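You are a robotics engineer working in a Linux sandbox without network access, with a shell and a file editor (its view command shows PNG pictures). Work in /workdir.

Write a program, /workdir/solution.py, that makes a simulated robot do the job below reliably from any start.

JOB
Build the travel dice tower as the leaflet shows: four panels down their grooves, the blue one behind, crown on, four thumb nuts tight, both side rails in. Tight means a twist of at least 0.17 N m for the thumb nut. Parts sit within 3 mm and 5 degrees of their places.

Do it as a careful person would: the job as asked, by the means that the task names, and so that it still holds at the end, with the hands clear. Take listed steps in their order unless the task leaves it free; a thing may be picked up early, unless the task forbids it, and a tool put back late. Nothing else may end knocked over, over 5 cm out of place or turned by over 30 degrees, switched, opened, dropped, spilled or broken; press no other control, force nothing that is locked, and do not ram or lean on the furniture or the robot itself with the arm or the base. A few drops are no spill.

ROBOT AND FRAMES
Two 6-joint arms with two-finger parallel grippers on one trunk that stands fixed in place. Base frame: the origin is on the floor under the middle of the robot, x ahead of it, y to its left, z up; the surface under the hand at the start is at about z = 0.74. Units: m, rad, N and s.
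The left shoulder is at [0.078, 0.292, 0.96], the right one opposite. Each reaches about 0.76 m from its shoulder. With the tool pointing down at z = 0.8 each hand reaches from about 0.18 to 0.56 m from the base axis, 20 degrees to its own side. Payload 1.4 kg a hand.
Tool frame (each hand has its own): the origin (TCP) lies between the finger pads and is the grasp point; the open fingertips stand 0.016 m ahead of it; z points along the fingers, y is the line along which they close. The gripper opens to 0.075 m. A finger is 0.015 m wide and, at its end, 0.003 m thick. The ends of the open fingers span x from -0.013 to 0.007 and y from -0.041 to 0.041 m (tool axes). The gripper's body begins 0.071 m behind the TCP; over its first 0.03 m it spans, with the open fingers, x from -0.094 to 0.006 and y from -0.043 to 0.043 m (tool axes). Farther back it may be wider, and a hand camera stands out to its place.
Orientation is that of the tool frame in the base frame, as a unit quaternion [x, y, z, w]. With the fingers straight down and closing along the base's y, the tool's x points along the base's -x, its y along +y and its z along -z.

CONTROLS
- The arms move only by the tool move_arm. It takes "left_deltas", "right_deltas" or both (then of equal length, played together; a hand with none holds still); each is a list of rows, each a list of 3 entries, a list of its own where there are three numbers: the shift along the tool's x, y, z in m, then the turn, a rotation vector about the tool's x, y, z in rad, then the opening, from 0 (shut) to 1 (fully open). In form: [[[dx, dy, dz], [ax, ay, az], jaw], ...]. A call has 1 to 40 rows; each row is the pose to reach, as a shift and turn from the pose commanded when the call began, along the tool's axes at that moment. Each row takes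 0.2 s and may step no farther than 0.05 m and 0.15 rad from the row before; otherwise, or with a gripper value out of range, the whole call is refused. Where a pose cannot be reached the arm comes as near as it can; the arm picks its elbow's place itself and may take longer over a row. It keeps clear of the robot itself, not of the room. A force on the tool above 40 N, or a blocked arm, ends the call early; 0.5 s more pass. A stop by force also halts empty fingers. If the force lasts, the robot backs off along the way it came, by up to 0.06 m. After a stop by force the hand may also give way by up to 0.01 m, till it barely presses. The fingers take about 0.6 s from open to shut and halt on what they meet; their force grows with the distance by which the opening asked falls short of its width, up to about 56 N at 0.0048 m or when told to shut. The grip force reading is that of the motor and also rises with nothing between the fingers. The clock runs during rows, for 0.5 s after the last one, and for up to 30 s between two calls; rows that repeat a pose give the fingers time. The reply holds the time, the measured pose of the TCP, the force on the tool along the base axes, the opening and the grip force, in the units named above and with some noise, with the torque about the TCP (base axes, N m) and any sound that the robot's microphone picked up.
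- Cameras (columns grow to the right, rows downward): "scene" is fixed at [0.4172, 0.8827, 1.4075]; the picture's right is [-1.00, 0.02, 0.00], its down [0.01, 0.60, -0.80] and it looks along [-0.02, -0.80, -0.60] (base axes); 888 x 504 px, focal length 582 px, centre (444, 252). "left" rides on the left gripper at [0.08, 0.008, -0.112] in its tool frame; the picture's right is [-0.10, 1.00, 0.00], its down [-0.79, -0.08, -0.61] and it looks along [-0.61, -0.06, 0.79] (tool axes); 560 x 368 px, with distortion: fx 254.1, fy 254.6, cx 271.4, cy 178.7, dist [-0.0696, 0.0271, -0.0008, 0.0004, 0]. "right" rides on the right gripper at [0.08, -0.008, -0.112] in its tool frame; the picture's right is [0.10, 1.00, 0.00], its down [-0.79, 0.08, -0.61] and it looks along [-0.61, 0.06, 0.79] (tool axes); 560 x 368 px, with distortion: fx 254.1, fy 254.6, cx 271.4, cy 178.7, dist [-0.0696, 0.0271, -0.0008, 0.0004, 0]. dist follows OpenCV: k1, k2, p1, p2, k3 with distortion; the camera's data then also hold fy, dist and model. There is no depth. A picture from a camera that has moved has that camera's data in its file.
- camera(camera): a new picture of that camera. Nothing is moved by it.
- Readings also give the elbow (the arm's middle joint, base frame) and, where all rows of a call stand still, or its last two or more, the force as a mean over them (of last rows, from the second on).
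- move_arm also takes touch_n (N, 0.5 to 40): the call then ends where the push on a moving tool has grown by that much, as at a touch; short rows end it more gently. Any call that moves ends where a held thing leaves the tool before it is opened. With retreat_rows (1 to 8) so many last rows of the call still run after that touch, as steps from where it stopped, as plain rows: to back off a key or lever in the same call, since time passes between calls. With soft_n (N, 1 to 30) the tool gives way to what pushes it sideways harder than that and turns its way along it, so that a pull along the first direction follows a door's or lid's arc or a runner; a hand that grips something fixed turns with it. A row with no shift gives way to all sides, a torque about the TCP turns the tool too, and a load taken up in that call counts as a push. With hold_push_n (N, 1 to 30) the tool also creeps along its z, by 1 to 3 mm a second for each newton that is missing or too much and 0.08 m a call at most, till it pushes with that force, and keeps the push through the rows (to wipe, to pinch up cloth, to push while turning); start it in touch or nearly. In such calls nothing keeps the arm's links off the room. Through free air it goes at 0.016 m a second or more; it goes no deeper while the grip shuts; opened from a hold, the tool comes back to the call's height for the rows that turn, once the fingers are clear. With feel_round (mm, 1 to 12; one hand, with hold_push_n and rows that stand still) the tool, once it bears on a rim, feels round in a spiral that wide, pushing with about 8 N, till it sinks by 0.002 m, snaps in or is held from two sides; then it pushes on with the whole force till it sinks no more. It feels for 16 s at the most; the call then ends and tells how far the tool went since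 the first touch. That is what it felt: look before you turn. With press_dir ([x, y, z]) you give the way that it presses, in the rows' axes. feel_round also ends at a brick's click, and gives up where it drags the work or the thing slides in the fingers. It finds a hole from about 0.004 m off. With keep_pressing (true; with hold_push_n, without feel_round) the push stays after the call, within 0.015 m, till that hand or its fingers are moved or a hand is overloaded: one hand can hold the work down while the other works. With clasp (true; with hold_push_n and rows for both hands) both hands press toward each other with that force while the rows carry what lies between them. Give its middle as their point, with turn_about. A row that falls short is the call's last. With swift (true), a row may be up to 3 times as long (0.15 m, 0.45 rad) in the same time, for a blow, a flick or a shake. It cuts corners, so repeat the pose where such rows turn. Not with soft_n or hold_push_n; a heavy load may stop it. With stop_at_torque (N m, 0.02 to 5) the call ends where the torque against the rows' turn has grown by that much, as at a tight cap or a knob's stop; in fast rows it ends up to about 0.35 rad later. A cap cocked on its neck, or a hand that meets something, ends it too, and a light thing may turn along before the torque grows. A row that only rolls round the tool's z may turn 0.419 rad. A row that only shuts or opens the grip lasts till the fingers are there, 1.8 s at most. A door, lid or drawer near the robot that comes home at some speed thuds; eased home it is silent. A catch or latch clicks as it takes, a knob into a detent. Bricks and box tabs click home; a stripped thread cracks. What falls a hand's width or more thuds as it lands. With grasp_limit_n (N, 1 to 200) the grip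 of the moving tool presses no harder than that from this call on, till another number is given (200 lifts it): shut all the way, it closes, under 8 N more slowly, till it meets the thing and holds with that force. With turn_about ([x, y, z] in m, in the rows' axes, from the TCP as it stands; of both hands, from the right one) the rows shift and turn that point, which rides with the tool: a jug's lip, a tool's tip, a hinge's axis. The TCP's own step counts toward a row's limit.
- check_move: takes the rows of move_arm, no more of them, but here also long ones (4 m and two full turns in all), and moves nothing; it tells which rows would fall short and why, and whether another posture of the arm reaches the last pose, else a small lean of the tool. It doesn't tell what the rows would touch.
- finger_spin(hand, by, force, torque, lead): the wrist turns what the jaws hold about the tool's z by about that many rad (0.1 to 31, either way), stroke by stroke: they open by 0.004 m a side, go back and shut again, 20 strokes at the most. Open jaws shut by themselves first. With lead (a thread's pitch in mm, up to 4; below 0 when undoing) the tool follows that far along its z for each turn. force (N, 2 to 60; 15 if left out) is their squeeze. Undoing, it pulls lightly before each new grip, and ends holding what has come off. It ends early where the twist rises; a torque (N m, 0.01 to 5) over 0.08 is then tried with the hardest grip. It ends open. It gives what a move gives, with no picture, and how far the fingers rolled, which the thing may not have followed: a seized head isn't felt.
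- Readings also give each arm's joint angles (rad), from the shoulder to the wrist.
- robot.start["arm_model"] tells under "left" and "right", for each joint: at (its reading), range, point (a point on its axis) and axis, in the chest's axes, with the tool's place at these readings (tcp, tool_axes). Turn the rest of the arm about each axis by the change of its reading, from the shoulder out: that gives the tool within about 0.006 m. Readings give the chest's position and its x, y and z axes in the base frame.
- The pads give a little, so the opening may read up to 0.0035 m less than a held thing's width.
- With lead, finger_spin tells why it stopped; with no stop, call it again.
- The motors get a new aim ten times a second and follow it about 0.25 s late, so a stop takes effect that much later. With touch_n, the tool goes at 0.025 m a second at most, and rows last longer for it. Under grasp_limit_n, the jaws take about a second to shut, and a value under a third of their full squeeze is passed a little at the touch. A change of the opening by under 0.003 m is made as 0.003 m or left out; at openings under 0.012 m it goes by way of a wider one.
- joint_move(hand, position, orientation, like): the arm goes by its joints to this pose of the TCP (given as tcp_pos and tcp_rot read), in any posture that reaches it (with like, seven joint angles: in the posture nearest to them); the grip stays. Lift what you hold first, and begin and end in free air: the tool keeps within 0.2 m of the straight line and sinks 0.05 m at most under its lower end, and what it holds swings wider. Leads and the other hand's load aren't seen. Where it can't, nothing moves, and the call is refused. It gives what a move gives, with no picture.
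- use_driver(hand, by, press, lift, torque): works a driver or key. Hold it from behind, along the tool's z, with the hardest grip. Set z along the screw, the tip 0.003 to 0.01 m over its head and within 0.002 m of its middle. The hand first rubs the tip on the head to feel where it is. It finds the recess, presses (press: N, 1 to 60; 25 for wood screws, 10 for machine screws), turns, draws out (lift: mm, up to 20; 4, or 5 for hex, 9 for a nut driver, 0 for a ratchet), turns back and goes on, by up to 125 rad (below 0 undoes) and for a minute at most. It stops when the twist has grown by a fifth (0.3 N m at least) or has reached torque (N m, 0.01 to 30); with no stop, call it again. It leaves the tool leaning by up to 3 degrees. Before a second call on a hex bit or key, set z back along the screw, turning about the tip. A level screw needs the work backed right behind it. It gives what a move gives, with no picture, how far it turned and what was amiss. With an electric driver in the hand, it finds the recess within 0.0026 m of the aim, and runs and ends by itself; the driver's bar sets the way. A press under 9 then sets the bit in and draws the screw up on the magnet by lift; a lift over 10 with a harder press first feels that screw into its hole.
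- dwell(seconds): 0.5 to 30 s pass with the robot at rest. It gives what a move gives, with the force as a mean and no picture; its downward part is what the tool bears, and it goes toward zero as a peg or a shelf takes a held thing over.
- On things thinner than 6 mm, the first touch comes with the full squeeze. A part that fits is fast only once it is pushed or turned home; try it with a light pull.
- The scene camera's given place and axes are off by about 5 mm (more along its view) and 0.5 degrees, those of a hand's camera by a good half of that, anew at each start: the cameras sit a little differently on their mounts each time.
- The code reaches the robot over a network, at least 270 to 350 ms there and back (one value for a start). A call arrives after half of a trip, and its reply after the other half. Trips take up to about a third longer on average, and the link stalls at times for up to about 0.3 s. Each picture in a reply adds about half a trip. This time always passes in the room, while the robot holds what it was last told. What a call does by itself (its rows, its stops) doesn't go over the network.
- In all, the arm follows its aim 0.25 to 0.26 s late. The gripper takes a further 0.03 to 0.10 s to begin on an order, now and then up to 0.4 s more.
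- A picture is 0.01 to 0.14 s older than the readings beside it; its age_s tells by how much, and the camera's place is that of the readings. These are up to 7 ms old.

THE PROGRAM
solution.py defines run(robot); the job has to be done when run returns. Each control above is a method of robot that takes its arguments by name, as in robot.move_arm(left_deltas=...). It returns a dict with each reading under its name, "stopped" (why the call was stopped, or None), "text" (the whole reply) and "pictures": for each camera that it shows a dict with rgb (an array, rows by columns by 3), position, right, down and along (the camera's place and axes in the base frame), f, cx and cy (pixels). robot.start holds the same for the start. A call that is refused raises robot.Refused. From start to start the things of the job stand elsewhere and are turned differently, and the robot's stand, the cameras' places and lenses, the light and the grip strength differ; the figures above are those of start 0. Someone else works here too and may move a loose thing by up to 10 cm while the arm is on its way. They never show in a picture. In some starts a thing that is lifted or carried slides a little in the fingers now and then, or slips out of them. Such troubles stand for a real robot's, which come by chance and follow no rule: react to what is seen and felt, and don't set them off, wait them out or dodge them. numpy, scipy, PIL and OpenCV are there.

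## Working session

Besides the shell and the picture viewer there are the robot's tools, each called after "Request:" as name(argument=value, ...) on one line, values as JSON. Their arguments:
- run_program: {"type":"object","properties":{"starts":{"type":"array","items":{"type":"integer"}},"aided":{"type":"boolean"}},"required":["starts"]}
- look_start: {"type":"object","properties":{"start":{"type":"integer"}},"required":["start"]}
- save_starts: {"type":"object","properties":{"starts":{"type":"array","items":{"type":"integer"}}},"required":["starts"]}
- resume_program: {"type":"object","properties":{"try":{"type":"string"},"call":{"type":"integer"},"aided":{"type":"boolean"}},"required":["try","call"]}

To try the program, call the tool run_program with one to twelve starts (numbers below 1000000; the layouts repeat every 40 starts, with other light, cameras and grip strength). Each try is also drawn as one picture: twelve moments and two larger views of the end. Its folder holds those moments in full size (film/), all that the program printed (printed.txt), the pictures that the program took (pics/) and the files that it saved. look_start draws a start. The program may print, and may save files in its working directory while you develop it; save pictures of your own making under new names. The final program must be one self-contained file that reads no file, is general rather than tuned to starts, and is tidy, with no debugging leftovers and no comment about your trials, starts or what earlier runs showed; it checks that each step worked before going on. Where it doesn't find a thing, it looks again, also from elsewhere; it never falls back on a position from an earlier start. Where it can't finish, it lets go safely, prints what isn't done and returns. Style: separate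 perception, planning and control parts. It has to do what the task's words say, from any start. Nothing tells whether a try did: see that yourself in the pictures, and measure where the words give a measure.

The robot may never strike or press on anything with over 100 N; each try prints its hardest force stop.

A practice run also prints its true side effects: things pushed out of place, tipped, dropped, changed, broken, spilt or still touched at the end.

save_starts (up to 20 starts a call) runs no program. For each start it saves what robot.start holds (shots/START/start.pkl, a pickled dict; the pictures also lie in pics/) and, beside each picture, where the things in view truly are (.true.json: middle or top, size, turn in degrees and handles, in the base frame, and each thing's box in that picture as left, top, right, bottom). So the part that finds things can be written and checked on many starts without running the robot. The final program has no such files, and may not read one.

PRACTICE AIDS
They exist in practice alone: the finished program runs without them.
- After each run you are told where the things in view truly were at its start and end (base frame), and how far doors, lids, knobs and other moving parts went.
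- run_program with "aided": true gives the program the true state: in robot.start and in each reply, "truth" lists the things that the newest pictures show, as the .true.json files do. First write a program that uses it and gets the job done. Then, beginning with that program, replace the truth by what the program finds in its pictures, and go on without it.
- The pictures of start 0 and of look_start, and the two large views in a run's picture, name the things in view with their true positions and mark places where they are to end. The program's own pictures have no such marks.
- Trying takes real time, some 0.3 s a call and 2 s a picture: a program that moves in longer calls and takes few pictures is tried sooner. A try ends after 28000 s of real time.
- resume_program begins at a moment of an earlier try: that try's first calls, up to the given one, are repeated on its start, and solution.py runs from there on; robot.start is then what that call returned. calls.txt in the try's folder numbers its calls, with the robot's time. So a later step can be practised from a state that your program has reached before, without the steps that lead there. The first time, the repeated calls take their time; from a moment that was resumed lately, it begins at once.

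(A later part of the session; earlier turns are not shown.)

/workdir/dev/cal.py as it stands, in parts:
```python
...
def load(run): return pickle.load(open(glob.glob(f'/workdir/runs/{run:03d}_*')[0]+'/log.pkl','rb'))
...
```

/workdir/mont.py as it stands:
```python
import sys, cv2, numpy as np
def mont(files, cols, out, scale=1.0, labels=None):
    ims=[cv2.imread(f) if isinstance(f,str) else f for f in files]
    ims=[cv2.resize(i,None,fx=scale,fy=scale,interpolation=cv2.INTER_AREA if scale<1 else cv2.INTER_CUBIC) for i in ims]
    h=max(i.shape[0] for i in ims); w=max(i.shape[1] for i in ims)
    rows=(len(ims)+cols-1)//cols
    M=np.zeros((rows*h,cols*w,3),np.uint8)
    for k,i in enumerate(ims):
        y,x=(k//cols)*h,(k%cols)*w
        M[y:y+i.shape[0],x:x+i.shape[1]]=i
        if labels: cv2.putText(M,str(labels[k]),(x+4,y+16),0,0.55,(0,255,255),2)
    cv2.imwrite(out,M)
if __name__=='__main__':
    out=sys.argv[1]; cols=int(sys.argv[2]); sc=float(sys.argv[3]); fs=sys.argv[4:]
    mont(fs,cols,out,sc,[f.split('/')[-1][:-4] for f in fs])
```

Request:
run_program(starts=[2,3,7,9,12,17,25,28,33,35,39,15], aided=true)

```text
start 2: the program ran to its end; ended at 22 s after 16 calls; force stops 0; side effects: none; picture: runs/008_start2/film.png
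truly, at the start (base frame, m): tower frame middle [0.461, -0.087, 0.827], turned 4.0 degrees; short yellow panel middle [0.431, 0.262, 0.798], turned -90.0 degrees; clear panel middle [0.457, 0.147, 0.815], turned -90.0 degrees; blue panel middle [0.541, 0.263, 0.815], turned -90.0 degrees; tall red panel middle [0.516, 0.147, 0.814], turned -90.0 degrees; square crown middle [0.534, -0.324, 0.752], turned -92.0 degrees; side rail middle [0.437, -0.435, 0.761], turned -92.0 degrees; side rail middle [0.443, -0.309, 0.761], turned -92.0 degrees; thumb nut middle [0.569, -0.424, 0.753], turned -92.0 degrees; thumb nut middle [0.566, -0.48, 0.753], turned -92.0 degrees; thumb nut middle [0.511, -0.422, 0.753], turned -92.0 degrees; thumb nut middle [0.508, -0.478, 0.753], turned -92.0 degrees; panel stand middle [0.486, 0.205, 0.753], turned -90.0 degrees; fittings tray middle [0.51, -0.375, 0.746], turned -92.0 degrees; red t-shirt middle [0.694, 0.476, 0.79], its own corners (two of the hem, then the upper outer ends) [[0.651, 0.378, 0.746], [0.669, 0.41, 0.745], [0.734, 0.38, 0.774], [0.719, 0.38, 0.748]], the middle of its top edge [0.716, 0.534, 0.823], 12% lying open
truly, at the end (base frame, m): tower frame middle [0.461, -0.087, 0.827], turned 4.0 degrees; short yellow panel middle [0.431, 0.262, 0.798], turned -90.0 degrees; clear panel middle [0.457, 0.147, 0.815], turned -90.0 degrees; blue panel middle [0.541, 0.263, 0.815], turned -90.0 degrees; tall red panel middle [0.516, 0.147, 0.814], turned -90.0 degrees; square crown middle [0.534, -0.324, 0.752], turned -92.0 degrees; side rail middle [0.437, -0.435, 0.761], turned -92.0 degrees; side rail middle [0.443, -0.309, 0.761], turned -92.0 degrees; thumb nut middle [0.569, -0.424, 0.753], turned -92.0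 degrees; thumb nut middle [0.566, -0.48, 0.753], turned -92.0 degrees; thumb nut middle [0.511, -0.422, 0.753], turned -92.0 degrees; thumb nut middle [0.508, -0.478, 0.753], turned -92.0 degrees; fittings tray middle [0.51, -0.375, 0.746], turned -92.0 degrees; panel stand middle [0.486, 0.205, 0.753], turned -90.0 degrees
wall 3944.420962572098 3977.121113538742 21.8

start 3: the program ran to its end; ended at 24 s after 16 calls; force stops 0; side effects: none; picture: runs/008_start3/film.png
truly, at the start (base frame, m): tower frame middle [0.513, 0.08, 0.827], turned -169.0 degrees; short yellow panel middle [0.443, 0.433, 0.798], turned -117.0 degrees; clear panel middle [0.414, 0.318, 0.815], turned -117.0 degrees; blue panel middle [0.542, 0.384, 0.815], turned -117.0 degrees; tall red panel middle [0.467, 0.292, 0.814], turned -117.0 degrees; square crown middle [0.52, -0.169, 0.752], turned -82.0 degrees; side rail middle [0.445, -0.296, 0.761], turned -82.0 degrees; side rail middle [0.427, -0.171, 0.761], turned -82.0 degrees; thumb nut middle [0.572, -0.261, 0.753], turned -82.0 degrees; thumb nut middle [0.58, -0.316, 0.753], turned -82.0 degrees; thumb nut middle [0.515, -0.269, 0.753], turned -82.0 degrees; thumb nut middle [0.523, -0.325, 0.753], turned -82.0 degrees; fittings tray middle [0.505, -0.223, 0.746], turned -82.0 degrees; panel stand middle [0.467, 0.357, 0.753], turned -117.0 degrees
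truly, at the end (base frame, m): tower frame middle [0.513, 0.08, 0.827], turned -169.0 degrees; short yellow panel middle [0.443, 0.433, 0.798], turned -117.0 degrees; clear panel middle [0.414, 0.318, 0.815], turned -117.0 degrees; blue panel middle [0.542, 0.384, 0.815], turned -117.0 degrees; tall red panel middle [0.467, 0.292, 0.814], turned -117.0 degrees; square crown middle [0.52, -0.169, 0.752], turned -82.0 degrees; side rail middle [0.445, -0.296, 0.761], turned -82.0 degrees; side rail middle [0.427, -0.171, 0.761], turned -82.0 degrees; thumb nut middle [0.572, -0.261, 0.753], turned -82.0 degrees; thumb nut middle [0.58, -0.316, 0.753], turned -82.0 degrees; thumb nut middle [0.515, -0.269, 0.753], turned -82.0 degrees; thumb nut middle [0.523, -0.325, 0.753], turned -82.0 degrees; panel stand middle [0.467, 0.357, 0.753], turned -117.0 degrees; fittings tray middle [0.505, -0.223, 0.746], turned -82.0 degrees
wall 3908.643974304199 3945.5410721302032 23.4

start 7: the program ran to its end; ended at 24 s after 16 calls; force stops 0; side effects: none; picture: runs/008_start7/film.png
truly, at the start (base frame, m): tower frame middle [0.322, 0.081, 0.827], turned 65.0 degrees; short yellow panel middle [0.285, 0.408, 0.798], turned -90.0 degrees; clear panel middle [0.31, 0.292, 0.815], turned -90.0 degrees; blue panel middle [0.395, 0.408, 0.815], turned -90.0 degrees; tall red panel middle [0.369, 0.292, 0.814], turned -90.0 degrees; square crown middle [0.372, -0.173, 0.752], turned -90.0 degrees; side rail middle [0.28, -0.288, 0.761], turned -90.0 degrees; side rail middle [0.28, -0.162, 0.761], turned -90.0 degrees; thumb nut middle [0.401, -0.261, 0.753], turned 103.0 degrees; thumb nut middle [0.411, -0.328, 0.753], turned -90.0 degrees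; thumb nut middle [0.361, -0.274, 0.753], turned 86.0 degrees; thumb nut middle [0.363, -0.324, 0.753], turned -157.0 degrees; fittings tray middle [0.35, -0.225, 0.746], turned -90.0 degrees; panel stand middle [0.34, 0.35, 0.753], turned -90.0 degrees; travel tower leaflet middle [0.658, -0.158, 0.873], turned -77.0 degrees
truly, at the end (base frame, m): tower frame middle [0.322, 0.081, 0.827], turned 65.0 degrees; short yellow panel middle [0.285, 0.408, 0.798], turned -90.0 degrees; clear panel middle [0.31, 0.292, 0.815], turned -90.0 degrees; blue panel middle [0.395, 0.408, 0.815], turned -90.0 degrees; tall red panel middle [0.369, 0.292, 0.814], turned -90.0 degrees; square crown middle [0.372, -0.173, 0.752], turned -90.0 degrees; side rail middle [0.28, -0.288, 0.761], turned -90.0 degrees; side rail middle [0.28, -0.162, 0.761], turned -90.0 degrees; thumb nut middle [0.401, -0.261, 0.753], turned 103.0 degrees; thumb nut middle [0.411, -0.328, 0.753], turned -90.0 degrees; thumb nut middle [0.361, -0.274, 0.753], turned 86.0 degrees; thumb nut middle [0.363, -0.324, 0.753], turned -157.0 degrees; panel stand middle [0.34, 0.35, 0.753], turned -90.0 degrees; fittings tray middle [0.35, -0.225, 0.746], turned -90.0 degrees; red t-shirt middle [0.544, 0.626, 0.79], its own corners (two of the hem, then the upper outer ends) [[0.501, 0.528, 0.746], [0.519, 0.56, 0.745], [0.584, 0.53, 0.774], [0.569, 0.53, 0.748]], the middle of its top edge [0.566, 0.684, 0.823], 12% lying open; washing basket middle [0.55, 0.63, 0.782], turned 180.0 degrees
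wall 3979.51260137558 4009.021257162094 23.4

start 9: the program ran to its end; ended at 22 s after 16 calls; force stops 0; side effects: none; picture: runs/008_start9/film.png
truly, at the start (base frame, m): tower frame middle [0.461, 0.161, 0.827], turned 14.0 degrees; short yellow panel middle [0.411, 0.457, 0.798], turned -89.0 degrees; clear panel middle [0.438, 0.342, 0.815], turned -89.0 degrees; blue panel middle [0.521, 0.459, 0.815], turned -89.0 degrees; tall red panel middle [0.497, 0.343, 0.814], turned -89.0 degrees; square crown middle [0.522, -0.127, 0.752], turned -96.0 degrees; side rail middle [0.419, -0.232, 0.761], turned -96.0 degrees; side rail middle [0.432, -0.107, 0.761], turned -96.0 degrees; thumb nut middle [0.551, -0.229, 0.753], turned -96.0 degrees; thumb nut middle [0.546, -0.285, 0.753], turned -96.0 degrees; thumb nut middle [0.493, -0.224, 0.753], turned -96.0 degrees; thumb nut middle [0.488, -0.279, 0.753], turned -96.0 degrees; panel stand middle [0.467, 0.4, 0.753], turned -89.0 degrees; fittings tray middle [0.495, -0.176, 0.746], turned -96.0 degrees
truly, at the end (base frame, m): tower frame middle [0.461, 0.161, 0.827], turned 14.0 degrees; short yellow panel middle [0.411, 0.457, 0.798], turned -89.0 degrees; clear panel middle [0.438, 0.342, 0.815], turned -89.0 degrees; blue panel middle [0.521, 0.459, 0.815], turned -89.0 degrees; tall red panel middle [0.497, 0.343, 0.814], turned -89.0 degrees; square crown middle [0.522, -0.127, 0.752], turned -96.0 degrees; side rail middle [0.419, -0.232, 0.761], turned -96.0 degrees; side rail middle [0.432, -0.107, 0.761], turned -96.0 degrees; thumb nut middle [0.551, -0.229, 0.753], turned -96.0 degrees; thumb nut middle [0.546, -0.285, 0.753], turned -96.0 degrees; thumb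 nut middle [0.493, -0.224, 0.753], turned -96.0 degrees; thumb nut middle [0.488, -0.279, 0.753], turned -96.0 degrees; panel stand middle [0.467, 0.4, 0.753], turned -89.0 degrees; fittings tray middle [0.495, -0.176, 0.746], turned -96.0 degrees
wall 3909.774411916733 3945.733009338379 21.1

start 12: the program ran to its end; ended at 25 s after 16 calls; force stops 0; side effects: none; picture: runs/008_start12/film.png
truly, at the start (base frame, m): tower frame middle [0.452, -0.024, 0.827], turned -89.0 degrees; short yellow panel middle [0.358, 0.329, 0.798], turned -101.0 degrees; clear panel middle [0.36, 0.21, 0.815], turned -101.0 degrees; blue panel middle [0.466, 0.308, 0.815], turned -101.0 degrees; tall red panel middle [0.419, 0.199, 0.814], turned -101.0 degrees; square crown middle [0.453, -0.272, 0.752], turned -88.0 degrees; side rail middle [0.365, -0.39, 0.761], turned -88.0 degrees; side rail middle [0.36, -0.265, 0.761], turned -88.0 degrees; thumb nut middle [0.495, -0.37, 0.753], turned -88.0 degrees; thumb nut middle [0.497, -0.426, 0.753], turned -88.0 degrees; thumb nut middle [0.437, -0.372, 0.753], turned -88.0 degrees; thumb nut middle [0.439, -0.428, 0.753], turned -88.0 degrees; fittings tray middle [0.432, -0.325, 0.746], turned -88.0 degrees; panel stand middle [0.401, 0.261, 0.753], turned -101.0 degrees; travel tower leaflet middle [0.708, -0.25, 0.873], turned -86.0 degrees
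truly, at the end (base frame, m): tower frame middle [0.452, -0.024, 0.827], turned -89.0 degrees; short yellow panel middle [0.358, 0.329, 0.798], turned -101.0 degrees; clear panel middle [0.36, 0.21, 0.815], turned -101.0 degrees; blue panel middle [0.466, 0.308, 0.815], turned -101.0 degrees; tall red panel middle [0.419, 0.199, 0.814], turned -101.0 degrees; square crown middle [0.453, -0.272, 0.752], turned -88.0 degrees; side rail middle [0.365, -0.39, 0.761], turned -88.0 degrees; side rail middle [0.36, -0.265, 0.761], turned -88.0 degrees; thumb nut middle [0.495, -0.37, 0.753], turned -88.0 degrees; thumb nut middle [0.497, -0.426, 0.753], turned -88.0 degrees; thumb nut middle [0.437, -0.372, 0.753], turned -88.0 degrees; thumb nut middle [0.439, -0.428, 0.753], turned -88.0 degrees; fittings tray middle [0.432, -0.325, 0.746], turned -88.0 degrees; panel stand middle [0.401, 0.261, 0.753], turned -101.0 degrees; red t-shirt middle [0.644, 0.526, 0.79], its own corners (two of the hem, then the upper outer ends) [[0.601, 0.428, 0.746], [0.619, 0.46, 0.745], [0.684, 0.43, 0.774], [0.669, 0.43, 0.748]], the middle of its top edge [0.666, 0.584, 0.823], 12% lying open
wall 3943.0692245960236 3979.2226185798645 24.1

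start 17: the program ran to its end; ended at 23 s after 16 calls; force stops 0; side effects: none; picture: runs/008_start17/film.png
truly, at the start (base frame, m): tower frame middle [0.534, 0.115, 0.827], turned -92.0 degrees; short yellow panel middle [0.412, 0.456, 0.798], turned -94.0 degrees; clear panel middle [0.429, 0.339, 0.815], turned -94.0 degrees; blue panel middle [0.522, 0.448, 0.815], turned -94.0 degrees; tall red panel middle [0.488, 0.335, 0.814], turned -94.0 degrees; square crown middle [0.54, -0.128, 0.752], turned -93.0 degrees; side rail middle [0.442, -0.238, 0.761], turned -93.0 degrees; side rail middle [0.449, -0.112, 0.761], turned -93.0 degrees; thumb nut middle [0.573, -0.229, 0.753], turned -93.0 degrees; thumb nut middle [0.57, -0.285, 0.753], turned -93.0 degrees; thumb nut middle [0.515, -0.226, 0.753], turned -93.0 degrees; thumb nut middle [0.512, -0.282, 0.753], turned -93.0 degrees; panel stand middle [0.463, 0.395, 0.753], turned -94.0 degrees; fittings tray middle [0.515, -0.179, 0.746], turned -93.0 degrees
truly, at the end (base frame, m): tower frame middle [0.534, 0.115, 0.827], turned -92.0 degrees; short yellow panel middle [0.412, 0.456, 0.798], turned -94.0 degrees; clear panel middle [0.429, 0.339, 0.815], turned -94.0 degrees; blue panel middle [0.522, 0.448, 0.815], turned -94.0 degrees; tall red panel middle [0.488, 0.335, 0.814], turned -94.0 degrees; square crown middle [0.54, -0.128, 0.752], turned -93.0 degrees; side rail middle [0.442, -0.238, 0.761], turned -93.0 degrees; side rail middle [0.449, -0.112, 0.761], turned -93.0 degrees; thumb nut middle [0.573, -0.229, 0.753], turned -93.0 degrees; thumb nut middle [0.57, -0.285, 0.753], turned -93.0 degrees; thumb nut middle [0.515, -0.226, 0.753], turned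 -93.0 degrees; thumb nut middle [0.512, -0.282, 0.753], turned -93.0 degrees; panel stand middle [0.463, 0.395, 0.753], turned -94.0 degrees; fittings tray middle [0.515, -0.179, 0.746], turned -93.0 degrees
wall 3976.793988466263 4007.9217019081116 22.2

start 25: the program ran to its end; ended at 24 s after 16 calls; force stops 0; side effects: none; picture: runs/008_start25/film.png
truly, at the start (base frame, m): tower frame middle [0.324, 0.029, 0.827], turned 165.0 degrees; short yellow panel middle [0.237, 0.347, 0.798], turned -89.0 degrees; clear panel middle [0.265, 0.232, 0.815], turned -89.0 degrees; blue panel middle [0.347, 0.35, 0.815], turned -89.0 degrees; tall red panel middle [0.324, 0.233, 0.814], turned -89.0 degrees; square crown middle [0.387, -0.23, 0.752], turned -106.0 degrees; side rail middle [0.268, -0.316, 0.761], turned -106.0 degrees; side rail middle [0.302, -0.195, 0.761], turned -106.0 degrees; thumb nut middle [0.399, -0.336, 0.753], turned -106.0 degrees; thumb nut middle [0.384, -0.39, 0.753], turned -106.0 degrees; thumb nut middle [0.343, -0.32, 0.753], turned -106.0 degrees; thumb nut middle [0.328, -0.374, 0.753], turned -106.0 degrees; fittings tray middle [0.352, -0.274, 0.746], turned -106.0 degrees; panel stand middle [0.293, 0.291, 0.753], turned -89.0 degrees; travel tower leaflet middle [0.628, -0.245, 0.873], turned -88.0 degrees
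truly, at the end (base frame, m): tower frame middle [0.324, 0.029, 0.827], turned 165.0 degrees; short yellow panel middle [0.237, 0.347, 0.798], turned -89.0 degrees; clear panel middle [0.265, 0.232, 0.815], turned -89.0 degrees; blue panel middle [0.347, 0.35, 0.815], turned -89.0 degrees; tall red panel middle [0.324, 0.233, 0.814], turned -89.0 degrees; square crown middle [0.387, -0.23, 0.752], turned -106.0 degrees; side rail middle [0.268, -0.316, 0.761], turned -106.0 degrees; side rail middle [0.302, -0.195, 0.761], turned -106.0 degrees; thumb nut middle [0.399, -0.336, 0.753], turned -106.0 degrees; thumb nut middle [0.384, -0.39, 0.753], turned -106.0 degrees; thumb nut middle [0.343, -0.32, 0.753], turned -106.0 degrees; thumb nut middle [0.328, -0.374, 0.753], turned -106.0 degrees; panel stand middle [0.293, 0.291, 0.753], turned -89.0 degrees; fittings tray middle [0.352, -0.274, 0.746], turned -106.0 degrees; red t-shirt middle [0.544, 0.576, 0.79], its own corners (two of the hem, then the upper outer ends) [[0.501, 0.478, 0.746], [0.519, 0.51, 0.745], [0.584, 0.48, 0.774], [0.569, 0.48, 0.748]], the middle of its top edge [0.566, 0.634, 0.823], 12% lying open; washing basket middle [0.55, 0.58, 0.782], turned 180.0 degrees
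wall 3909.7905304431915 3948.8427879810333 23.1

start 28: the program ran to its end; ended at 25 s after 16 calls; force stops 0; side effects: none; picture: runs/008_start28/film.png
truly, at the start (base frame, m): tower frame middle [0.415, -0.016, 0.827], turned 104.0 degrees; short yellow panel middle [0.335, 0.308, 0.798], turned -90.0 degrees; clear panel middle [0.36, 0.192, 0.815], turned -90.0 degrees; blue panel middle [0.445, 0.308, 0.815], turned -90.0 degrees; tall red panel middle [0.419, 0.192, 0.814], turned -90.0 degrees; square crown middle [0.401, -0.276, 0.752], turned -84.0 degrees; side rail middle [0.322, -0.4, 0.761], turned -84.0 degrees; side rail middle [0.308, -0.275, 0.761], turned -84.0 degrees; thumb nut middle [0.45, -0.37, 0.753], turned -84.0 degrees; thumb nut middle [0.456, -0.426, 0.753], turned -84.0 degrees; thumb nut middle [0.395, -0.387, 0.753], turned -139.0 degrees; thumb nut middle [0.399, -0.432, 0.753], turned -84.0 degrees; panel stand middle [0.39, 0.25, 0.753], turned -90.0 degrees; fittings tray middle [0.384, -0.33, 0.746], turned -84.0 degrees; red t-shirt middle [0.594, 0.526, 0.79], its own corners (two of the hem, then the upper outer ends) [[0.551, 0.428, 0.746], [0.569, 0.46, 0.745], [0.634, 0.43, 0.774], [0.619, 0.43, 0.748]], the middle of its top edge [0.616, 0.584, 0.823], 12% lying open; washing basket middle [0.6, 0.53, 0.782], turned 180.0 degrees
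truly, at the end (base frame, m): tower frame middle [0.415, -0.016, 0.827], turned 104.0 degrees; short yellow panel middle [0.335, 0.308, 0.798], turned -90.0 degrees; clear panel middle [0.36, 0.192, 0.815], turned -90.0 degrees; blue panel middle [0.445, 0.308, 0.815], turned -90.0 degrees; tall red panel middle [0.419, 0.192, 0.814], turned -90.0 degrees; square crown middle [0.401, -0.276, 0.752], turned -84.0 degrees; side rail middle [0.322, -0.4, 0.761], turned -84.0 degrees; side rail middle [0.308, -0.275, 0.761], turned -84.0 degrees; thumb nut middle [0.45, -0.37, 0.753], turned -84.0 degrees; thumb nut middle [0.456, -0.426, 0.753], turned -84.0 degrees; thumb nut middle [0.395, -0.387, 0.753], turned -139.0 degrees; thumb nut middle [0.399, -0.432, 0.753], turned -84.0 degrees; fittings tray middle [0.384, -0.33, 0.746], turned -84.0 degrees; panel stand middle [0.39, 0.25, 0.753], turned -90.0 degrees; red t-shirt middle [0.594, 0.526, 0.79], its own corners (two of the hem, then the upper outer ends) [[0.551, 0.428, 0.746], [0.569, 0.46, 0.745], [0.634, 0.43, 0.774], [0.619, 0.43, 0.748]], the middle of its top edge [0.616, 0.584, 0.823], 12% lying open; washing basket middle [0.6, 0.53, 0.782], turned 180.0 degrees
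wall 3977.58869600296 4006.8982706069946 23.7

start 33: the program ran to its end; ended at 24 s after 16 calls; force stops 0; side effects: none; picture: runs/008_start33/film.png
truly, at the start (base frame, m): tower frame middle [0.536, 0.059, 0.827], turned 31.0 degrees; short yellow panel middle [0.428, 0.389, 0.798], turned -84.0 degrees; clear panel middle [0.465, 0.276, 0.815], turned -84.0 degrees; blue panel middle [0.538, 0.4, 0.815], turned -84.0 degrees; tall red panel middle [0.524, 0.282, 0.814], turned -84.0 degrees; square crown middle [0.554, -0.162, 0.752], turned -91.0 degrees; side rail middle [0.473, -0.289, 0.761], turned -91.0 degrees; side rail middle [0.475, -0.163, 0.761], turned -91.0 degrees; thumb nut middle [0.604, -0.275, 0.753], turned -91.0 degrees; thumb nut middle [0.603, -0.331, 0.753], turned -91.0 degrees; thumb nut middle [0.53, -0.263, 0.753], turned 175.0 degrees; thumb nut middle [0.548, -0.348, 0.753], turned -25.0 degrees; panel stand middle [0.489, 0.337, 0.753], turned -84.0 degrees; fittings tray middle [0.544, -0.227, 0.746], turned -91.0 degrees
truly, at the end (base frame, m): tower frame middle [0.536, 0.059, 0.827], turned 31.0 degrees; short yellow panel middle [0.428, 0.389, 0.798], turned -84.0 degrees; clear panel middle [0.465, 0.276, 0.815], turned -84.0 degrees; blue panel middle [0.538, 0.4, 0.815], turned -84.0 degrees; tall red panel middle [0.524, 0.282, 0.814], turned -84.0 degrees; square crown middle [0.554, -0.162, 0.752], turned -91.0 degrees; side rail middle [0.473, -0.289, 0.761], turned -91.0 degrees; side rail middle [0.475, -0.163, 0.761], turned -91.0 degrees; thumb nut middle [0.604, -0.275, 0.753], turned -91.0 degrees; thumb nut middle [0.603, -0.331, 0.753], turned -91.0 degrees; thumb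 nut middle [0.53, -0.263, 0.753], turned 175.0 degrees; thumb nut middle [0.548, -0.348, 0.753], turned -25.0 degrees; panel stand middle [0.489, 0.337, 0.753], turned -84.0 degrees; fittings tray middle [0.544, -0.227, 0.746], turned -91.0 degrees
wall 3909.4557399749756 3945.2242419719696 23.2

start 35: the program ran to its end; ended at 23 s after 16 calls; force stops 0; side effects: none; picture: runs/008_start35/film.png
truly, at the start (base frame, m): tower frame middle [0.506, -0.091, 0.827], turned -78.0 degrees; short yellow panel middle [0.425, 0.234, 0.798], turned -84.0 degrees; clear panel middle [0.461, 0.121, 0.815], turned -84.0 degrees; blue panel middle [0.534, 0.244, 0.815], turned -84.0 degrees; tall red panel middle [0.52, 0.126, 0.814], turned -84.0 degrees; square crown middle [0.522, -0.323, 0.752], turned -90.0 degrees; side rail middle [0.43, -0.438, 0.761], turned -90.0 degrees; side rail middle [0.43, -0.312, 0.761], turned -90.0 degrees; thumb nut middle [0.561, -0.422, 0.753], turned -90.0 degrees; thumb nut middle [0.561, -0.478, 0.753], turned -90.0 degrees; thumb nut middle [0.503, -0.422, 0.753], turned -90.0 degrees; thumb nut middle [0.503, -0.478, 0.753], turned -90.0 degrees; panel stand middle [0.485, 0.181, 0.753], turned -84.0 degrees; fittings tray middle [0.5, -0.375, 0.746], turned -90.0 degrees; red t-shirt middle [0.694, 0.476, 0.79], its own corners (two of the hem, then the upper outer ends) [[0.651, 0.378, 0.746], [0.669, 0.41, 0.745], [0.734, 0.38, 0.774], [0.719, 0.38, 0.748]], the middle of its top edge [0.716, 0.534, 0.823], 12% lying open
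truly, at the end (base frame, m): tower frame middle [0.506, -0.091, 0.827], turned -78.0 degrees; short yellow panel middle [0.425, 0.234, 0.798], turned -84.0 degrees; clear panel middle [0.461, 0.121, 0.815], turned -84.0 degrees; blue panel middle [0.534, 0.244, 0.815], turned -84.0 degrees; tall red panel middle [0.52, 0.126, 0.814], turned -84.0 degrees; square crown middle [0.522, -0.323, 0.752], turned -90.0 degrees; side rail middle [0.43, -0.438, 0.761], turned -90.0 degrees; side rail middle [0.43, -0.312, 0.761], turned -90.0 degrees; thumb nut middle [0.561, -0.422, 0.753], turned -90.0 degrees; thumb nut middle [0.561, -0.478, 0.753], turned -90.0 degrees; thumb nut middle [0.503, -0.422, 0.753], turned -90.0 degrees; thumb nut middle [0.503, -0.478, 0.753], turned -90.0 degrees; fittings tray middle [0.5, -0.375, 0.746], turned -90.0 degrees; panel stand middle [0.485, 0.181, 0.753], turned -84.0 degrees
wall 3942.0251343250275 3976.2933666706085 22.1

start 39: the program ran to its end; ended at 25 s after 16 calls; force stops 0; side effects: none; picture: runs/008_start39/film.png
truly, at the start (base frame, m): tower frame middle [0.394, 0.176, 0.827], turned 180.0 degrees; short yellow panel middle [0.372, 0.44, 0.798], turned -79.0 degrees; clear panel middle [0.419, 0.332, 0.815], turned -79.0 degrees; blue panel middle [0.48, 0.462, 0.815], turned -79.0 degrees; tall red panel middle [0.477, 0.343, 0.814], turned -79.0 degrees; square crown middle [0.451, -0.124, 0.752], turned -91.0 degrees; side rail middle [0.357, -0.238, 0.761], turned -91.0 degrees; side rail middle [0.359, -0.112, 0.761], turned -91.0 degrees; thumb nut middle [0.508, -0.227, 0.753], turned -7.0 degrees; thumb nut middle [0.488, -0.28, 0.753], turned -91.0 degrees;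 thumb nut middle [0.431, -0.223, 0.753], turned -91.0 degrees; thumb nut middle [0.43, -0.279, 0.753], turned -91.0 degrees; fittings tray middle [0.428, -0.176, 0.746], turned -91.0 degrees; panel stand middle [0.437, 0.394, 0.753], turned -79.0 degrees
truly, at the end (base frame, m): tower frame middle [0.394, 0.176, 0.827], turned 180.0 degrees; short yellow panel middle [0.372, 0.44, 0.798], turned -79.0 degrees; clear panel middle [0.419, 0.332, 0.815], turned -79.0 degrees; blue panel middle [0.48, 0.462, 0.815], turned -79.0 degrees; tall red panel middle [0.477, 0.343, 0.814], turned -79.0 degrees; square crown middle [0.451, -0.124, 0.752], turned -91.0 degrees; side rail middle [0.357, -0.238, 0.761], turned -91.0 degrees; side rail middle [0.359, -0.112, 0.761], turned -91.0 degrees; thumb nut middle [0.508, -0.227, 0.753], turned -7.0 degrees; thumb nut middle [0.488, -0.28, 0.753], turned -91.0 degrees; thumb nut middle [0.431, -0.223, 0.753], turned -91.0 degrees; thumb nut middle [0.43, -0.279, 0.753], turned -91.0 degrees; panel stand middle [0.437, 0.394, 0.753], turned -79.0 degrees; fittings tray middle [0.428, -0.176, 0.746], turned -91.0 degrees
wall 3977.612802028656 4008.042782306671 23.9

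start 15: the program ran to its end; ended at 23 s after 16 calls; force stops 0; side effects: none; picture: runs/008_start15/film.png
truly, at the start (base frame, m): tower frame middle [0.522, -0.091, 0.827], turned -6.0 degrees; short yellow panel middle [0.39, 0.27, 0.798], turned -94.0 degrees; clear panel middle [0.406, 0.152, 0.815], turned -94.0 degrees; blue panel middle [0.499, 0.261, 0.815], turned -94.0 degrees; tall red panel middle [0.465, 0.148, 0.814], turned -94.0 degrees; square crown middle [0.512, -0.317, 0.752], turned -90.0 degrees; side rail middle [0.421, -0.432, 0.761], turned -90.0 degrees; side rail middle [0.42, -0.306, 0.761], turned -90.0 degrees; thumb nut middle [0.552, -0.416, 0.753], turned -90.0 degrees; thumb nut middle [0.552, -0.472, 0.753], turned -90.0 degrees; thumb nut middle [0.489, -0.433, 0.753], turned 179.0 degrees; thumb nut middle [0.494, -0.472, 0.753], turned -90.0 degrees; panel stand middle [0.44, 0.208, 0.753], turned -94.0 degrees; fittings tray middle [0.491, -0.369, 0.746], turned -90.0 degrees
truly, at the end (base frame, m): tower frame middle [0.522, -0.091, 0.827], turned -6.0 degrees; short yellow panel middle [0.39, 0.27, 0.798], turned -94.0 degrees; clear panel middle [0.406, 0.152, 0.815], turned -94.0 degrees; blue panel middle [0.499, 0.261, 0.815], turned -94.0 degrees; tall red panel middle [0.465, 0.148, 0.814], turned -94.0 degrees; square crown middle [0.512, -0.317, 0.752], turned -90.0 degrees; side rail middle [0.421, -0.432, 0.761], turned -90.0 degrees; side rail middle [0.42, -0.306, 0.761], turned -90.0 degrees; thumb nut middle [0.552, -0.416, 0.753], turned -90.0 degrees; thumb nut middle [0.552, -0.472, 0.753], turned -90.0 degrees; thumb nut middle [0.489, -0.433, 0.753], turned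 179.0 degrees; thumb nut middle [0.494, -0.472, 0.753], turned -90.0 degrees; fittings tray middle [0.491, -0.369, 0.746], turned -90.0 degrees; panel stand middle [0.44, 0.208, 0.753], turned -94.0 degrees
wall 3943.564074277878 3978.4930906295776 22.7
```

```bash
cd /workdir; grep wall runs/*/printed.txt
```

```text
runs/008_start12/printed.txt:wall 3943.0692245960236 3979.2226185798645 24.1
runs/008_start15/printed.txt:wall 3943.564074277878 3978.4930906295776 22.7
runs/008_start17/printed.txt:wall 3976.793988466263 4007.9217019081116 22.2
runs/008_start2/printed.txt:wall 3944.420962572098 3977.121113538742 21.8
runs/008_start25/printed.txt:wall 3909.7905304431915 3948.8427879810333 23.1
runs/008_start28/printed.txt:wall 3977.58869600296 4006.8982706069946 23.7
runs/008_start3/printed.txt:wall 3908.643974304199 3945.5410721302032 23.4
runs/008_start33/printed.txt:wall 3909.4557399749756 3945.2242419719696 23.2
runs/008_start35/printed.txt:wall 3942.0251343250275 3976.2933666706085 22.1
runs/008_start39/printed.txt:wall 3977.612802028656 4008.042782306671 23.9
runs/008_start7/printed.txt:wall 3979.51260137558 4009.021257162094 23.4
runs/008_start9/printed.txt:wall 3909.774411916733 3945.733009338379 21.1
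```

```bash
cd /workdir
python - <<'E'
import pickle,numpy as np
from mont import mont
ims=[]
for s in (2,3,17,25,33):
    L=pickle.load(open(f'runs/008_start{s}/log.pkl','rb'))
    ims+=[np.ascontiguousarray(L[i]['pic']['rgb'][::-1,::-1,::-1][80:]) for i in (0,1,2,3,4,5)]
mont(ims,6,'v/m.png',0.58)
E
```

```text
(no output)
```

View /workdir/v/m.png

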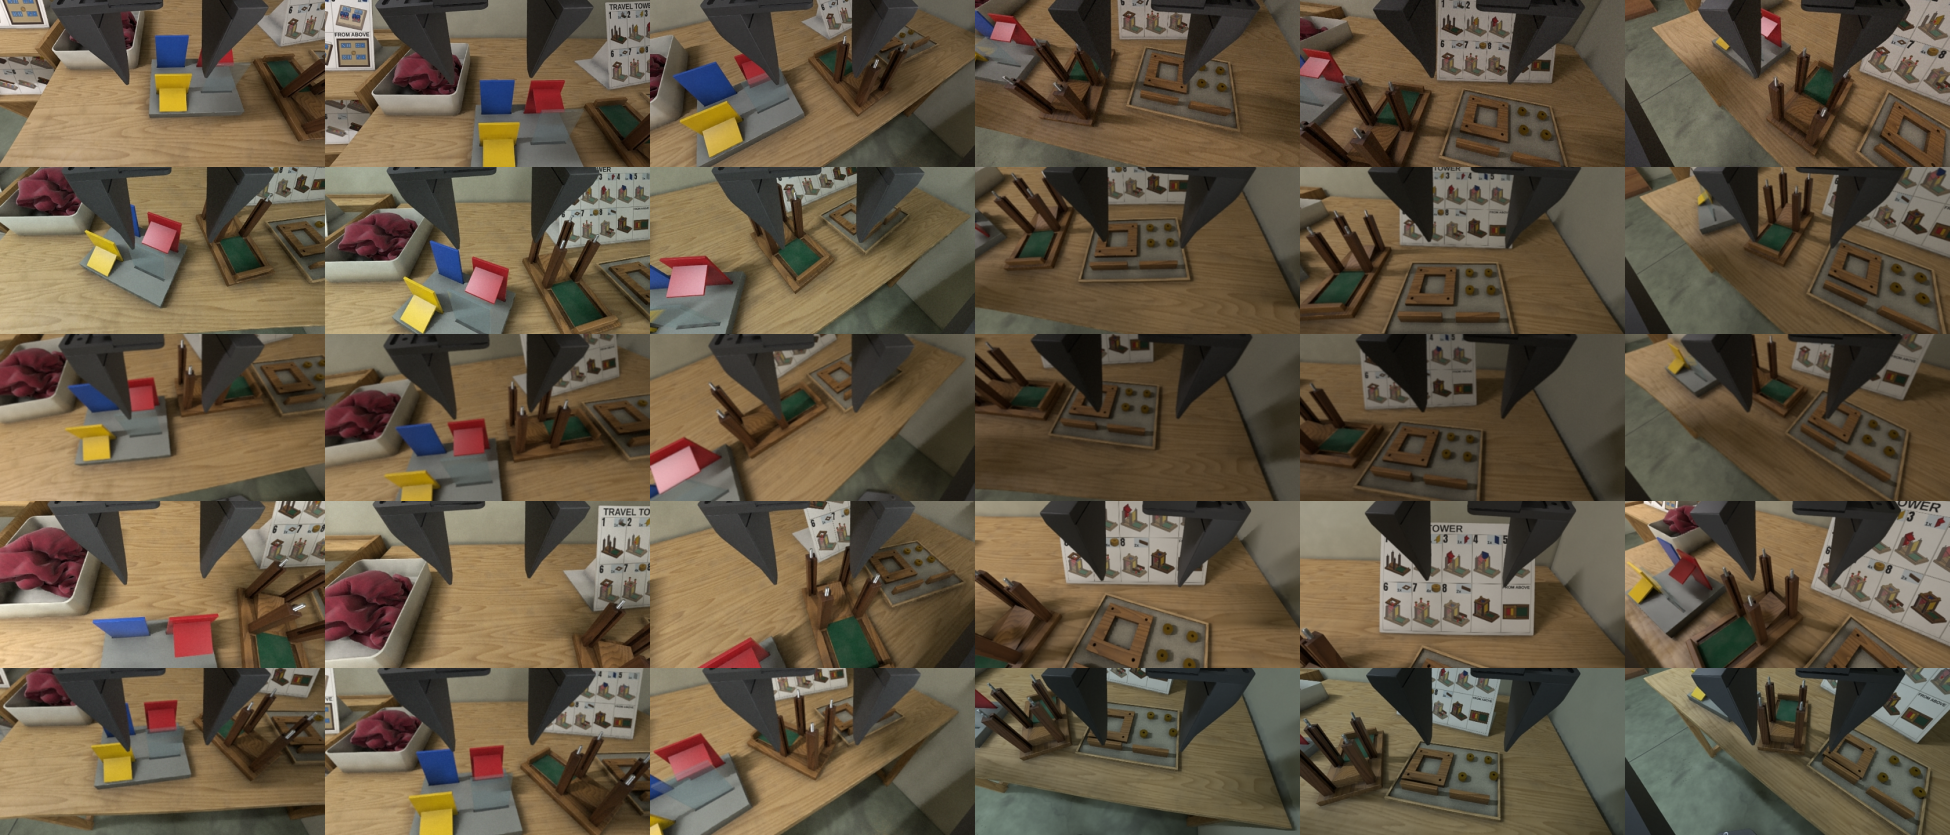

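```bash
cd /workdir; head -n 28 runs/007_start11/printed.txt; sed -n 46,125p runs/007_start11/printed.txt | cut -c1-150; head -n 5 runs/007_start11/calls.txt | cut -c1-200
```

```text
arr [ 0. -0.  0.] [-1.  -0.1 -1.2] [1. 3. 5.] [3.4, -1.7, 2.0] 3.7
dwell [ 0. -0.  0.] [-1.2 -0.4 -1.4] [2. 3. 6.] [1.7, -1.5, 0.0] 5.5
dwell [ 0. -0.  0.] [-1.2 -0.4 -1.4] [2. 3. 6.] [0.2, -0.4, -0.5] 7.3
same [0. 0. 0.] [-1.2 -0.4 -1.4] [2. 3. 6.] [0.1, -0.3, 0.1] 8.3
same [0. 0. 0.] [-1.2 -0.4 -1.4] [2. 3. 6.] [-0.3, -0.9, 0.5] 9.4
ax0 [0.4 0.  0. ] [-1.   0.1 -1.4] [3. 3. 4.] [-0.5, -0.1, 0.6] 10.4
ax0 [0.8 0.  0. ] [-1.   0.1 -1.4] [3. 3. 4.] [0.6, -1.2, -0.3] 11.4
ax0 [1.2 0.  0. ] [-0.3 -0.3 -0.3] [2. 1. 6.] [-2.0, 1.7, -1.3] 12.4
ax0 [1.6 0.  0. ] [-0.3 -0.3 -0.2] [2. 1. 6.] [-1.9, 0.0, -0.8] 13.4
ax0 [2. 0. 0.] [-0.3 -0.3 -0.2] [2. 1. 6.] [-0.6, 0.1, -0.3] 14.4
ax0 [2.4 0.  0. ] [ 1.2 -0.2  0.3] [ 1. -1. -2.] [-1.1, 0.7, -0.8] 15.3
ax0 [2.8 0.  0. ] [ 1.2 -0.2  0.3] [ 1. -1. -2.] [-0.6, 0.8, -0.3] 16.3
ax0 [3.2 0.  0. ] [ 1.2 -0.2  0.3] [ 1. -1. -2.] [-1.1, 0.5, -0.9] 17.3
ax0 [3.6 0.  0. ] [ 2.   1.  -0.4] [ 2.  3. -2.] [-2.1, 1.5, -0.9] 18.3
ax0 [4. 0. 0.] [ 2.   0.9 -0.3] [ 2.  1. -3.] [-1.4, 0.3, -0.5] 19.3
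ax0 [3.6 0.  0. ] [2.1 0.7 0.6] [ 2.  1. -3.] [-0.4, -0.2, -0.4] 20.3
ax0 [3.2 0.  0. ] [2.2 0.8 0.6] [ 2.  1. -3.] [-0.9, -0.5, -0.5] 21.3
ax0 [2.8 0.  0. ] [2.2 0.8 0.6] [ 2.  1. -3.] [-1.0, 0.2, 0.0] 22.3
ax0 [2.4 0.  0. ] [2.1 0.7 0.7] [ 2.  1. -3.] [0.6, 0.0, -0.1] 23.3
ax0 [2. 0. 0.] [2.1 0.2 0.4] [ 1. -1. -2.] [-0.6, -0.3, 0.1] 24.2
ax0 [1.6 0.  0. ] [1.9 0.2 0.6] [ 1. -1. -2.] [1.7, -0.2, 0.3] 25.2
ax0 [1.2 0.  0. ] [ 1.2  0.4 -1. ] [ 2.  3. -2.] [1.4, 0.0, 0.4] 26.2
ax0 [0.8 0.  0. ] [ 1.1  0.4 -0.8] [ 2.  3. -2.] [1.1, -1.1, 0.6] 27.2
ax0 [0.4 0.  0. ] [ 1.1  0.4 -0.8] [ 2.  3. -2.] [1.2, 0.0, 0.3] 28.2
ax0 [0. 0. 0.] [ 0.8 -0.1 -0.7] [ 2.  3. -2.] [3.1, -1.4, 1.6] 29.2
ax1 [0.  0.4 0. ] [ 0.8 -0.1 -0.9] [ 2.  3. -2.] [1.7, -0.4, 1.0] 30.2
ax1 [0.  0.8 0. ] [ 0.9  0.3 -0.9] [ 2.  3. -2.] [1.8, -0.8, 0.0] 31.2
ax1 [0.  1.2 0. ] [ 0.9  1.  -0.9] [ 2.  3. -2.] [1.2, -0.3, -0.9] 32.2
ax2 [0.  0.  0.4] [-0.5  0.4  0.2] [ 2.  1. -4.] [-1.7, 0.2, -0.7] 49.9
ax2 [0.  0.  0.8] [-0.5  0.4  0.2] [ 2.  1. -4.] [-0.4, 0.4, -0.2] 50.9
ax2 [0.  0.  1.2] [-0.3  0.4  0.9] [ 2.  1. -4.] [-2.2, 1.0, -1.2] 52.0
ax2 [0.  0.  1.6] [-0.3  0.3  1.8] [ 2. -1. -4.] [-1.0, 1.3, -0.7] 52.9
ax2 [0. 0. 2.] [-0.3  0.3  1.7] [ 2. -1. -4.] [-0.9, -0.2, -1.0] 53.9
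ax2 [0.  0.  2.4] [-0.4  0.9  1.7] [ 2.  1. -3.] [-0.8, 0.9, -0.6] 55.0
ax2 [0.  0.  2.8] [0.5 0.4 4. ] [ 1. -1. -2.] [-1.1, 1.0, -0.4] 56.0
ax2 [0.  0.  3.2] [0.5 0.5 4.2] [ 1. -1. -2.] [1.9, -0.6, -0.9] 57.0
ax2 [0.  0.  3.6] [0.5 0.  4.5] [ 1. -1. -2.] [-1.2, 0.1, -0.9] 58.0
ax2 [0. 0. 4.] [0.5 0.  4.5] [ 1. -1. -2.] [-0.9, 1.0, -0.6] 58.9
ax2 [0.  0.  3.6] [0.6 0.  4.5] [ 1. -1. -2.] [-0.3, -0.1, 0.4] 59.9
ax2 [0.  0.  3.2] [0.6 0.  4.5] [ 1. -1. -2.] [-0.5, 0.5, -0.4] 60.9
ax2 [0.  0.  2.8] [0.7 0.2 4.5] [ 1. -1. -2.] [-0.4, 0.1, -0.1] 61.9
ax2 [0.  0.  2.4] [0.8 0.2 4.4] [-1. -3. -1.] [2.0, -1.5, 1.6] 62.9
ax2 [0. 0. 2.] [ 0.7 -0.1  4.4] [-1. -3. -3.] [0.2, 0.7, -0.5] 63.9
ax2 [0.  0.  1.6] [-0.1 -0.5  3.2] [-1. -1. -3.] [0.0, 0.8, 0.7] 64.9
ax2 [0.  0.  1.2] [ 0.2 -0.2  2.9] [-1. -1. -3.] [-0.6, 0.1, 0.4] 65.9
ax2 [0.  0.  0.8] [ 0.2 -0.2  2.9] [-1. -1. -3.] [0.7, 0.5, 0.2] 66.9
ax2 [0.  0.  0.4] [0.3 0.2 1.2] [-1. -1. -1.] [0.4, 0.7, 0.5] 67.9
ax2 [0. 0. 0.] [0.3 0.3 0.6] [-1. -1. -1.] [1.5, -0.4, 0.9] 68.9
down [ 0.  0. -8.] [ 0.4  0.2 -7.5] [ 1. -1.  2.] [2.4, -1.3, 1.6] 71.5
up [0. 0. 0.] [ 0.2  0.2 -2.4] [ 1. -1.  2.] [-0.8, 0.6, 0.4] 72.9
down [ 0.  0. -8.] [ 0.1 -0.6 -7.3] [ 1. -1.  2.] [0.3, -1.4, 0.8] 75.4
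up [0. 0. 0.] [-0.4  0.  -0.9] [ 1.  1. -0.] [-1.5, -0.4, -0.7] 76.8
down [ 0.  0. -8.] [ 0.1  0.4 -7.9] [ 1.  1. -0.] [0.4, -1.2, 0.2] 79.4
up [0. 0. 0.] [-0.1  0.2 -2.5] [ 1.  1. -0.] [-0.1, -0.5, 0.1] 80.8
down [ 0.  0. -8.] [-0.1  0.4 -8.5] [1. 1. 2.] [0.6, -0.7, 2.4] 83.4
up [0. 0. 0.] [-0.2  0.6 -1.1] [ 1.  1. -0.] [-1.0, 0.2, -0.3] 84.8
down [ 0.  0. -8.] [-0.1  0.4 -7.7] [ 1.  1. -0.] [0.3, -0.4, -0.5] 87.4
up [0. 0. 0.] [-0.4  0.4 -2.3] [ 2.  3. -0.] [-0.6, 0.1, -0.3] 88.8
down [ 0.  0. -8.] [-0.2  0.2 -8.5] [ 1.  1. -0.] [-0.5, 0.0, 1.2] 91.4
up [0. 0. 0.] [-0.3  0.  -1.9] [ 1. -1. -0.] [-0.3, 1.0, -0.9] 92.8
95.85184025764465
over [ 0.  0. 20.] [-0.5 -0.3 22.3] [-3. -6.  1.] [0.8, -1.5, 0.9] 96.9
press [ 0.  0. 12.] [-0.6 -0.6 14.6] [-0. -5.  1.] [-0.6, 0.3, 0.7] 98.3
press [ 0.  0. 10.] [-1.4 -0.1 11.5] [1. 2. 2.] [-0.8, 0.1, 0.1] 99.7
press [0. 0. 8.] [-1.  -0.2 10.7] [ 0. -0.  2.] [0.0, 0.4, 0.8] 101.1
press [0. 0. 6.] [-1.2 -0.3  7.4] [ 1.  3. -0.] [-1.3, 0.6, -0.6] 102.5
press [0. 0. 4.] [-0.3 -0.6  6.1] [ 1. -0. -0.] [-1.8, 1.8, 0.4] 103.9
press [0. 0. 2.] [ 0.  -0.9  4.2] [-2. -2. -1.] [-0.8, 0.5, 0.8] 105.3
press [0. 0. 0.] [ 0.9 -0.6  2.8] [-2. -4. -1.] [0.1, 0.0, 1.5] 106.8
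press [ 0.  0. -2.] [ 1.1 -1.1  2. ] [-2. -6. -1.] [0.8, 0.2, 1.2] 108.4
press [ 0.  0. -4.] [ 1.1 -1.1  1.9] [-2. -6. -1.] [-2.0, 0.9, 1.9] 109.7
press [ 0.  0. -6.] [ 1.1 -1.   1.8] [-2. -4. -1.] [-2.4, 0.5, 3.4] 111.1
press [ 0.  0. -8.] [ 1.2 -1.   1.7] [-2. -4. -1.] [-2.3, 0.0, 3.3] 112.5
press [  0.   0. -10.] [ 1.2 -0.9  1.6] [-4. -4. -1.] [-2.6, 1.6, 4.4] 113.9
press [  0.   0. -12.] [ 1.1 -1.1  1.6] [-4. -4. -1.] [-1.0, 0.4, 5.0] 115.3
press [  0.   0. -14.] [ 1.2 -1.1  1.4] [-4. -4. -1.] [-2.0, 0.4, 5.7] 116.8
press [  0.   0. -16.] [ 1.1 -1.3  1.4] [-4. -4. -1.] [-0.8, 0.4, 6.8] 118.2
press [  0.   0. -14.] [ 1.  -1.3  1.4] [-4. -4. -1.] [-1.5, 0.6, 5.3] 119.5
press [  0.   0. -10.] [ 1.2 -1.1  1.7] [-4. -4. -1.] [-1.5, 0.5, 4.1] 121.0
press [ 0.  0. -6.] [ 1.1 -1.3  1.8] [-4. -4. -1.] [-0.3, -0.6, 3.5] 122.3
press [ 0.  0. -2.] [ 1.  -1.2  2. ] [-4. -4. -1.] [0.8, -0.6, 1.3] 123.7
press [0. 0. 2.] [ 0.4 -0.9  2.3] [-2. -4. -1.] [-0.9, 1.0, 0.0] 125.1
press [0. 0. 6.] [-1.3 -0.5  2.2] [ 2.  3. -2.] [0.0, -0.6, -0.3] 126.5
press [ 0.  0. 10.] [-2.2  0.1  6. ] [ 2.  9. -2.] [0.7, -1.0, -0.6] 127.9
over [ 0.  0. 20.] [-2.   1.1 15.9] [ 2.  7. -0.] [3.9, -2.1, -2.8] 128.9
STOP stopped in row 2 (left hand): the force on the tool changed by as much as was asked; the commanded pose now lies on the row's line, as far along 
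touch [-1.6 -0.8 16.7] [-1.6 -0.8 16.7] [ 2.  5. -2.] [0.5, 0.0, 0.3] 130.1
clock: 130.1
left_tcp_pos: [0.4984, 0.0892, 0.7717]
left_tcp_rot: [0.149, 0.978, -0.022, 0.145]
left_force: [0.5, 0.0, 0.3]
left_ft_torque: [0.01, 0.01, 0.0]
left_grip_width: 0.0
left_grip_force: 34.2
left_joint angles: [0.45, 0.92, 0.0, 1.323, 0.606, 1.613, 0.141]
left_elbow: [0.267, 0.1999, 1.12]
right_tcp_pos: [0.25, -0.4807, 0.9993]
right_tcp_rot: [0.0, 0.995, -0.001, 0.098]
right_force: [0.3, 0.8, -0.3]
right_ft_torque: [-0.05, 0.02, -0.05]
right_grip_width: 0.0751
right_grip_force: 0.0
right_joint angles: [-0.733, -0.047, 0.0, 1.777, 1.264, 1.44, -0.723]
right_elbow: [0.0659, -0.3048, 1.2238]
left joints allow a turn about the tool's z of: [2.269, -1.92]
chest position: [0.0, -0.0, 0.96]
chest axes: [[1.0, 0.0, 0.0], [0.0, 1.0, 0.0], [0.0, 0.0, 1.0]]
head pan, tilt: [-0.152, 1.124]
1 1.9 s move_arm
2 3.7 s move_arm
3 5.5 s dwell
4 7.3 s dwell
5 8.3 s move_arm
```

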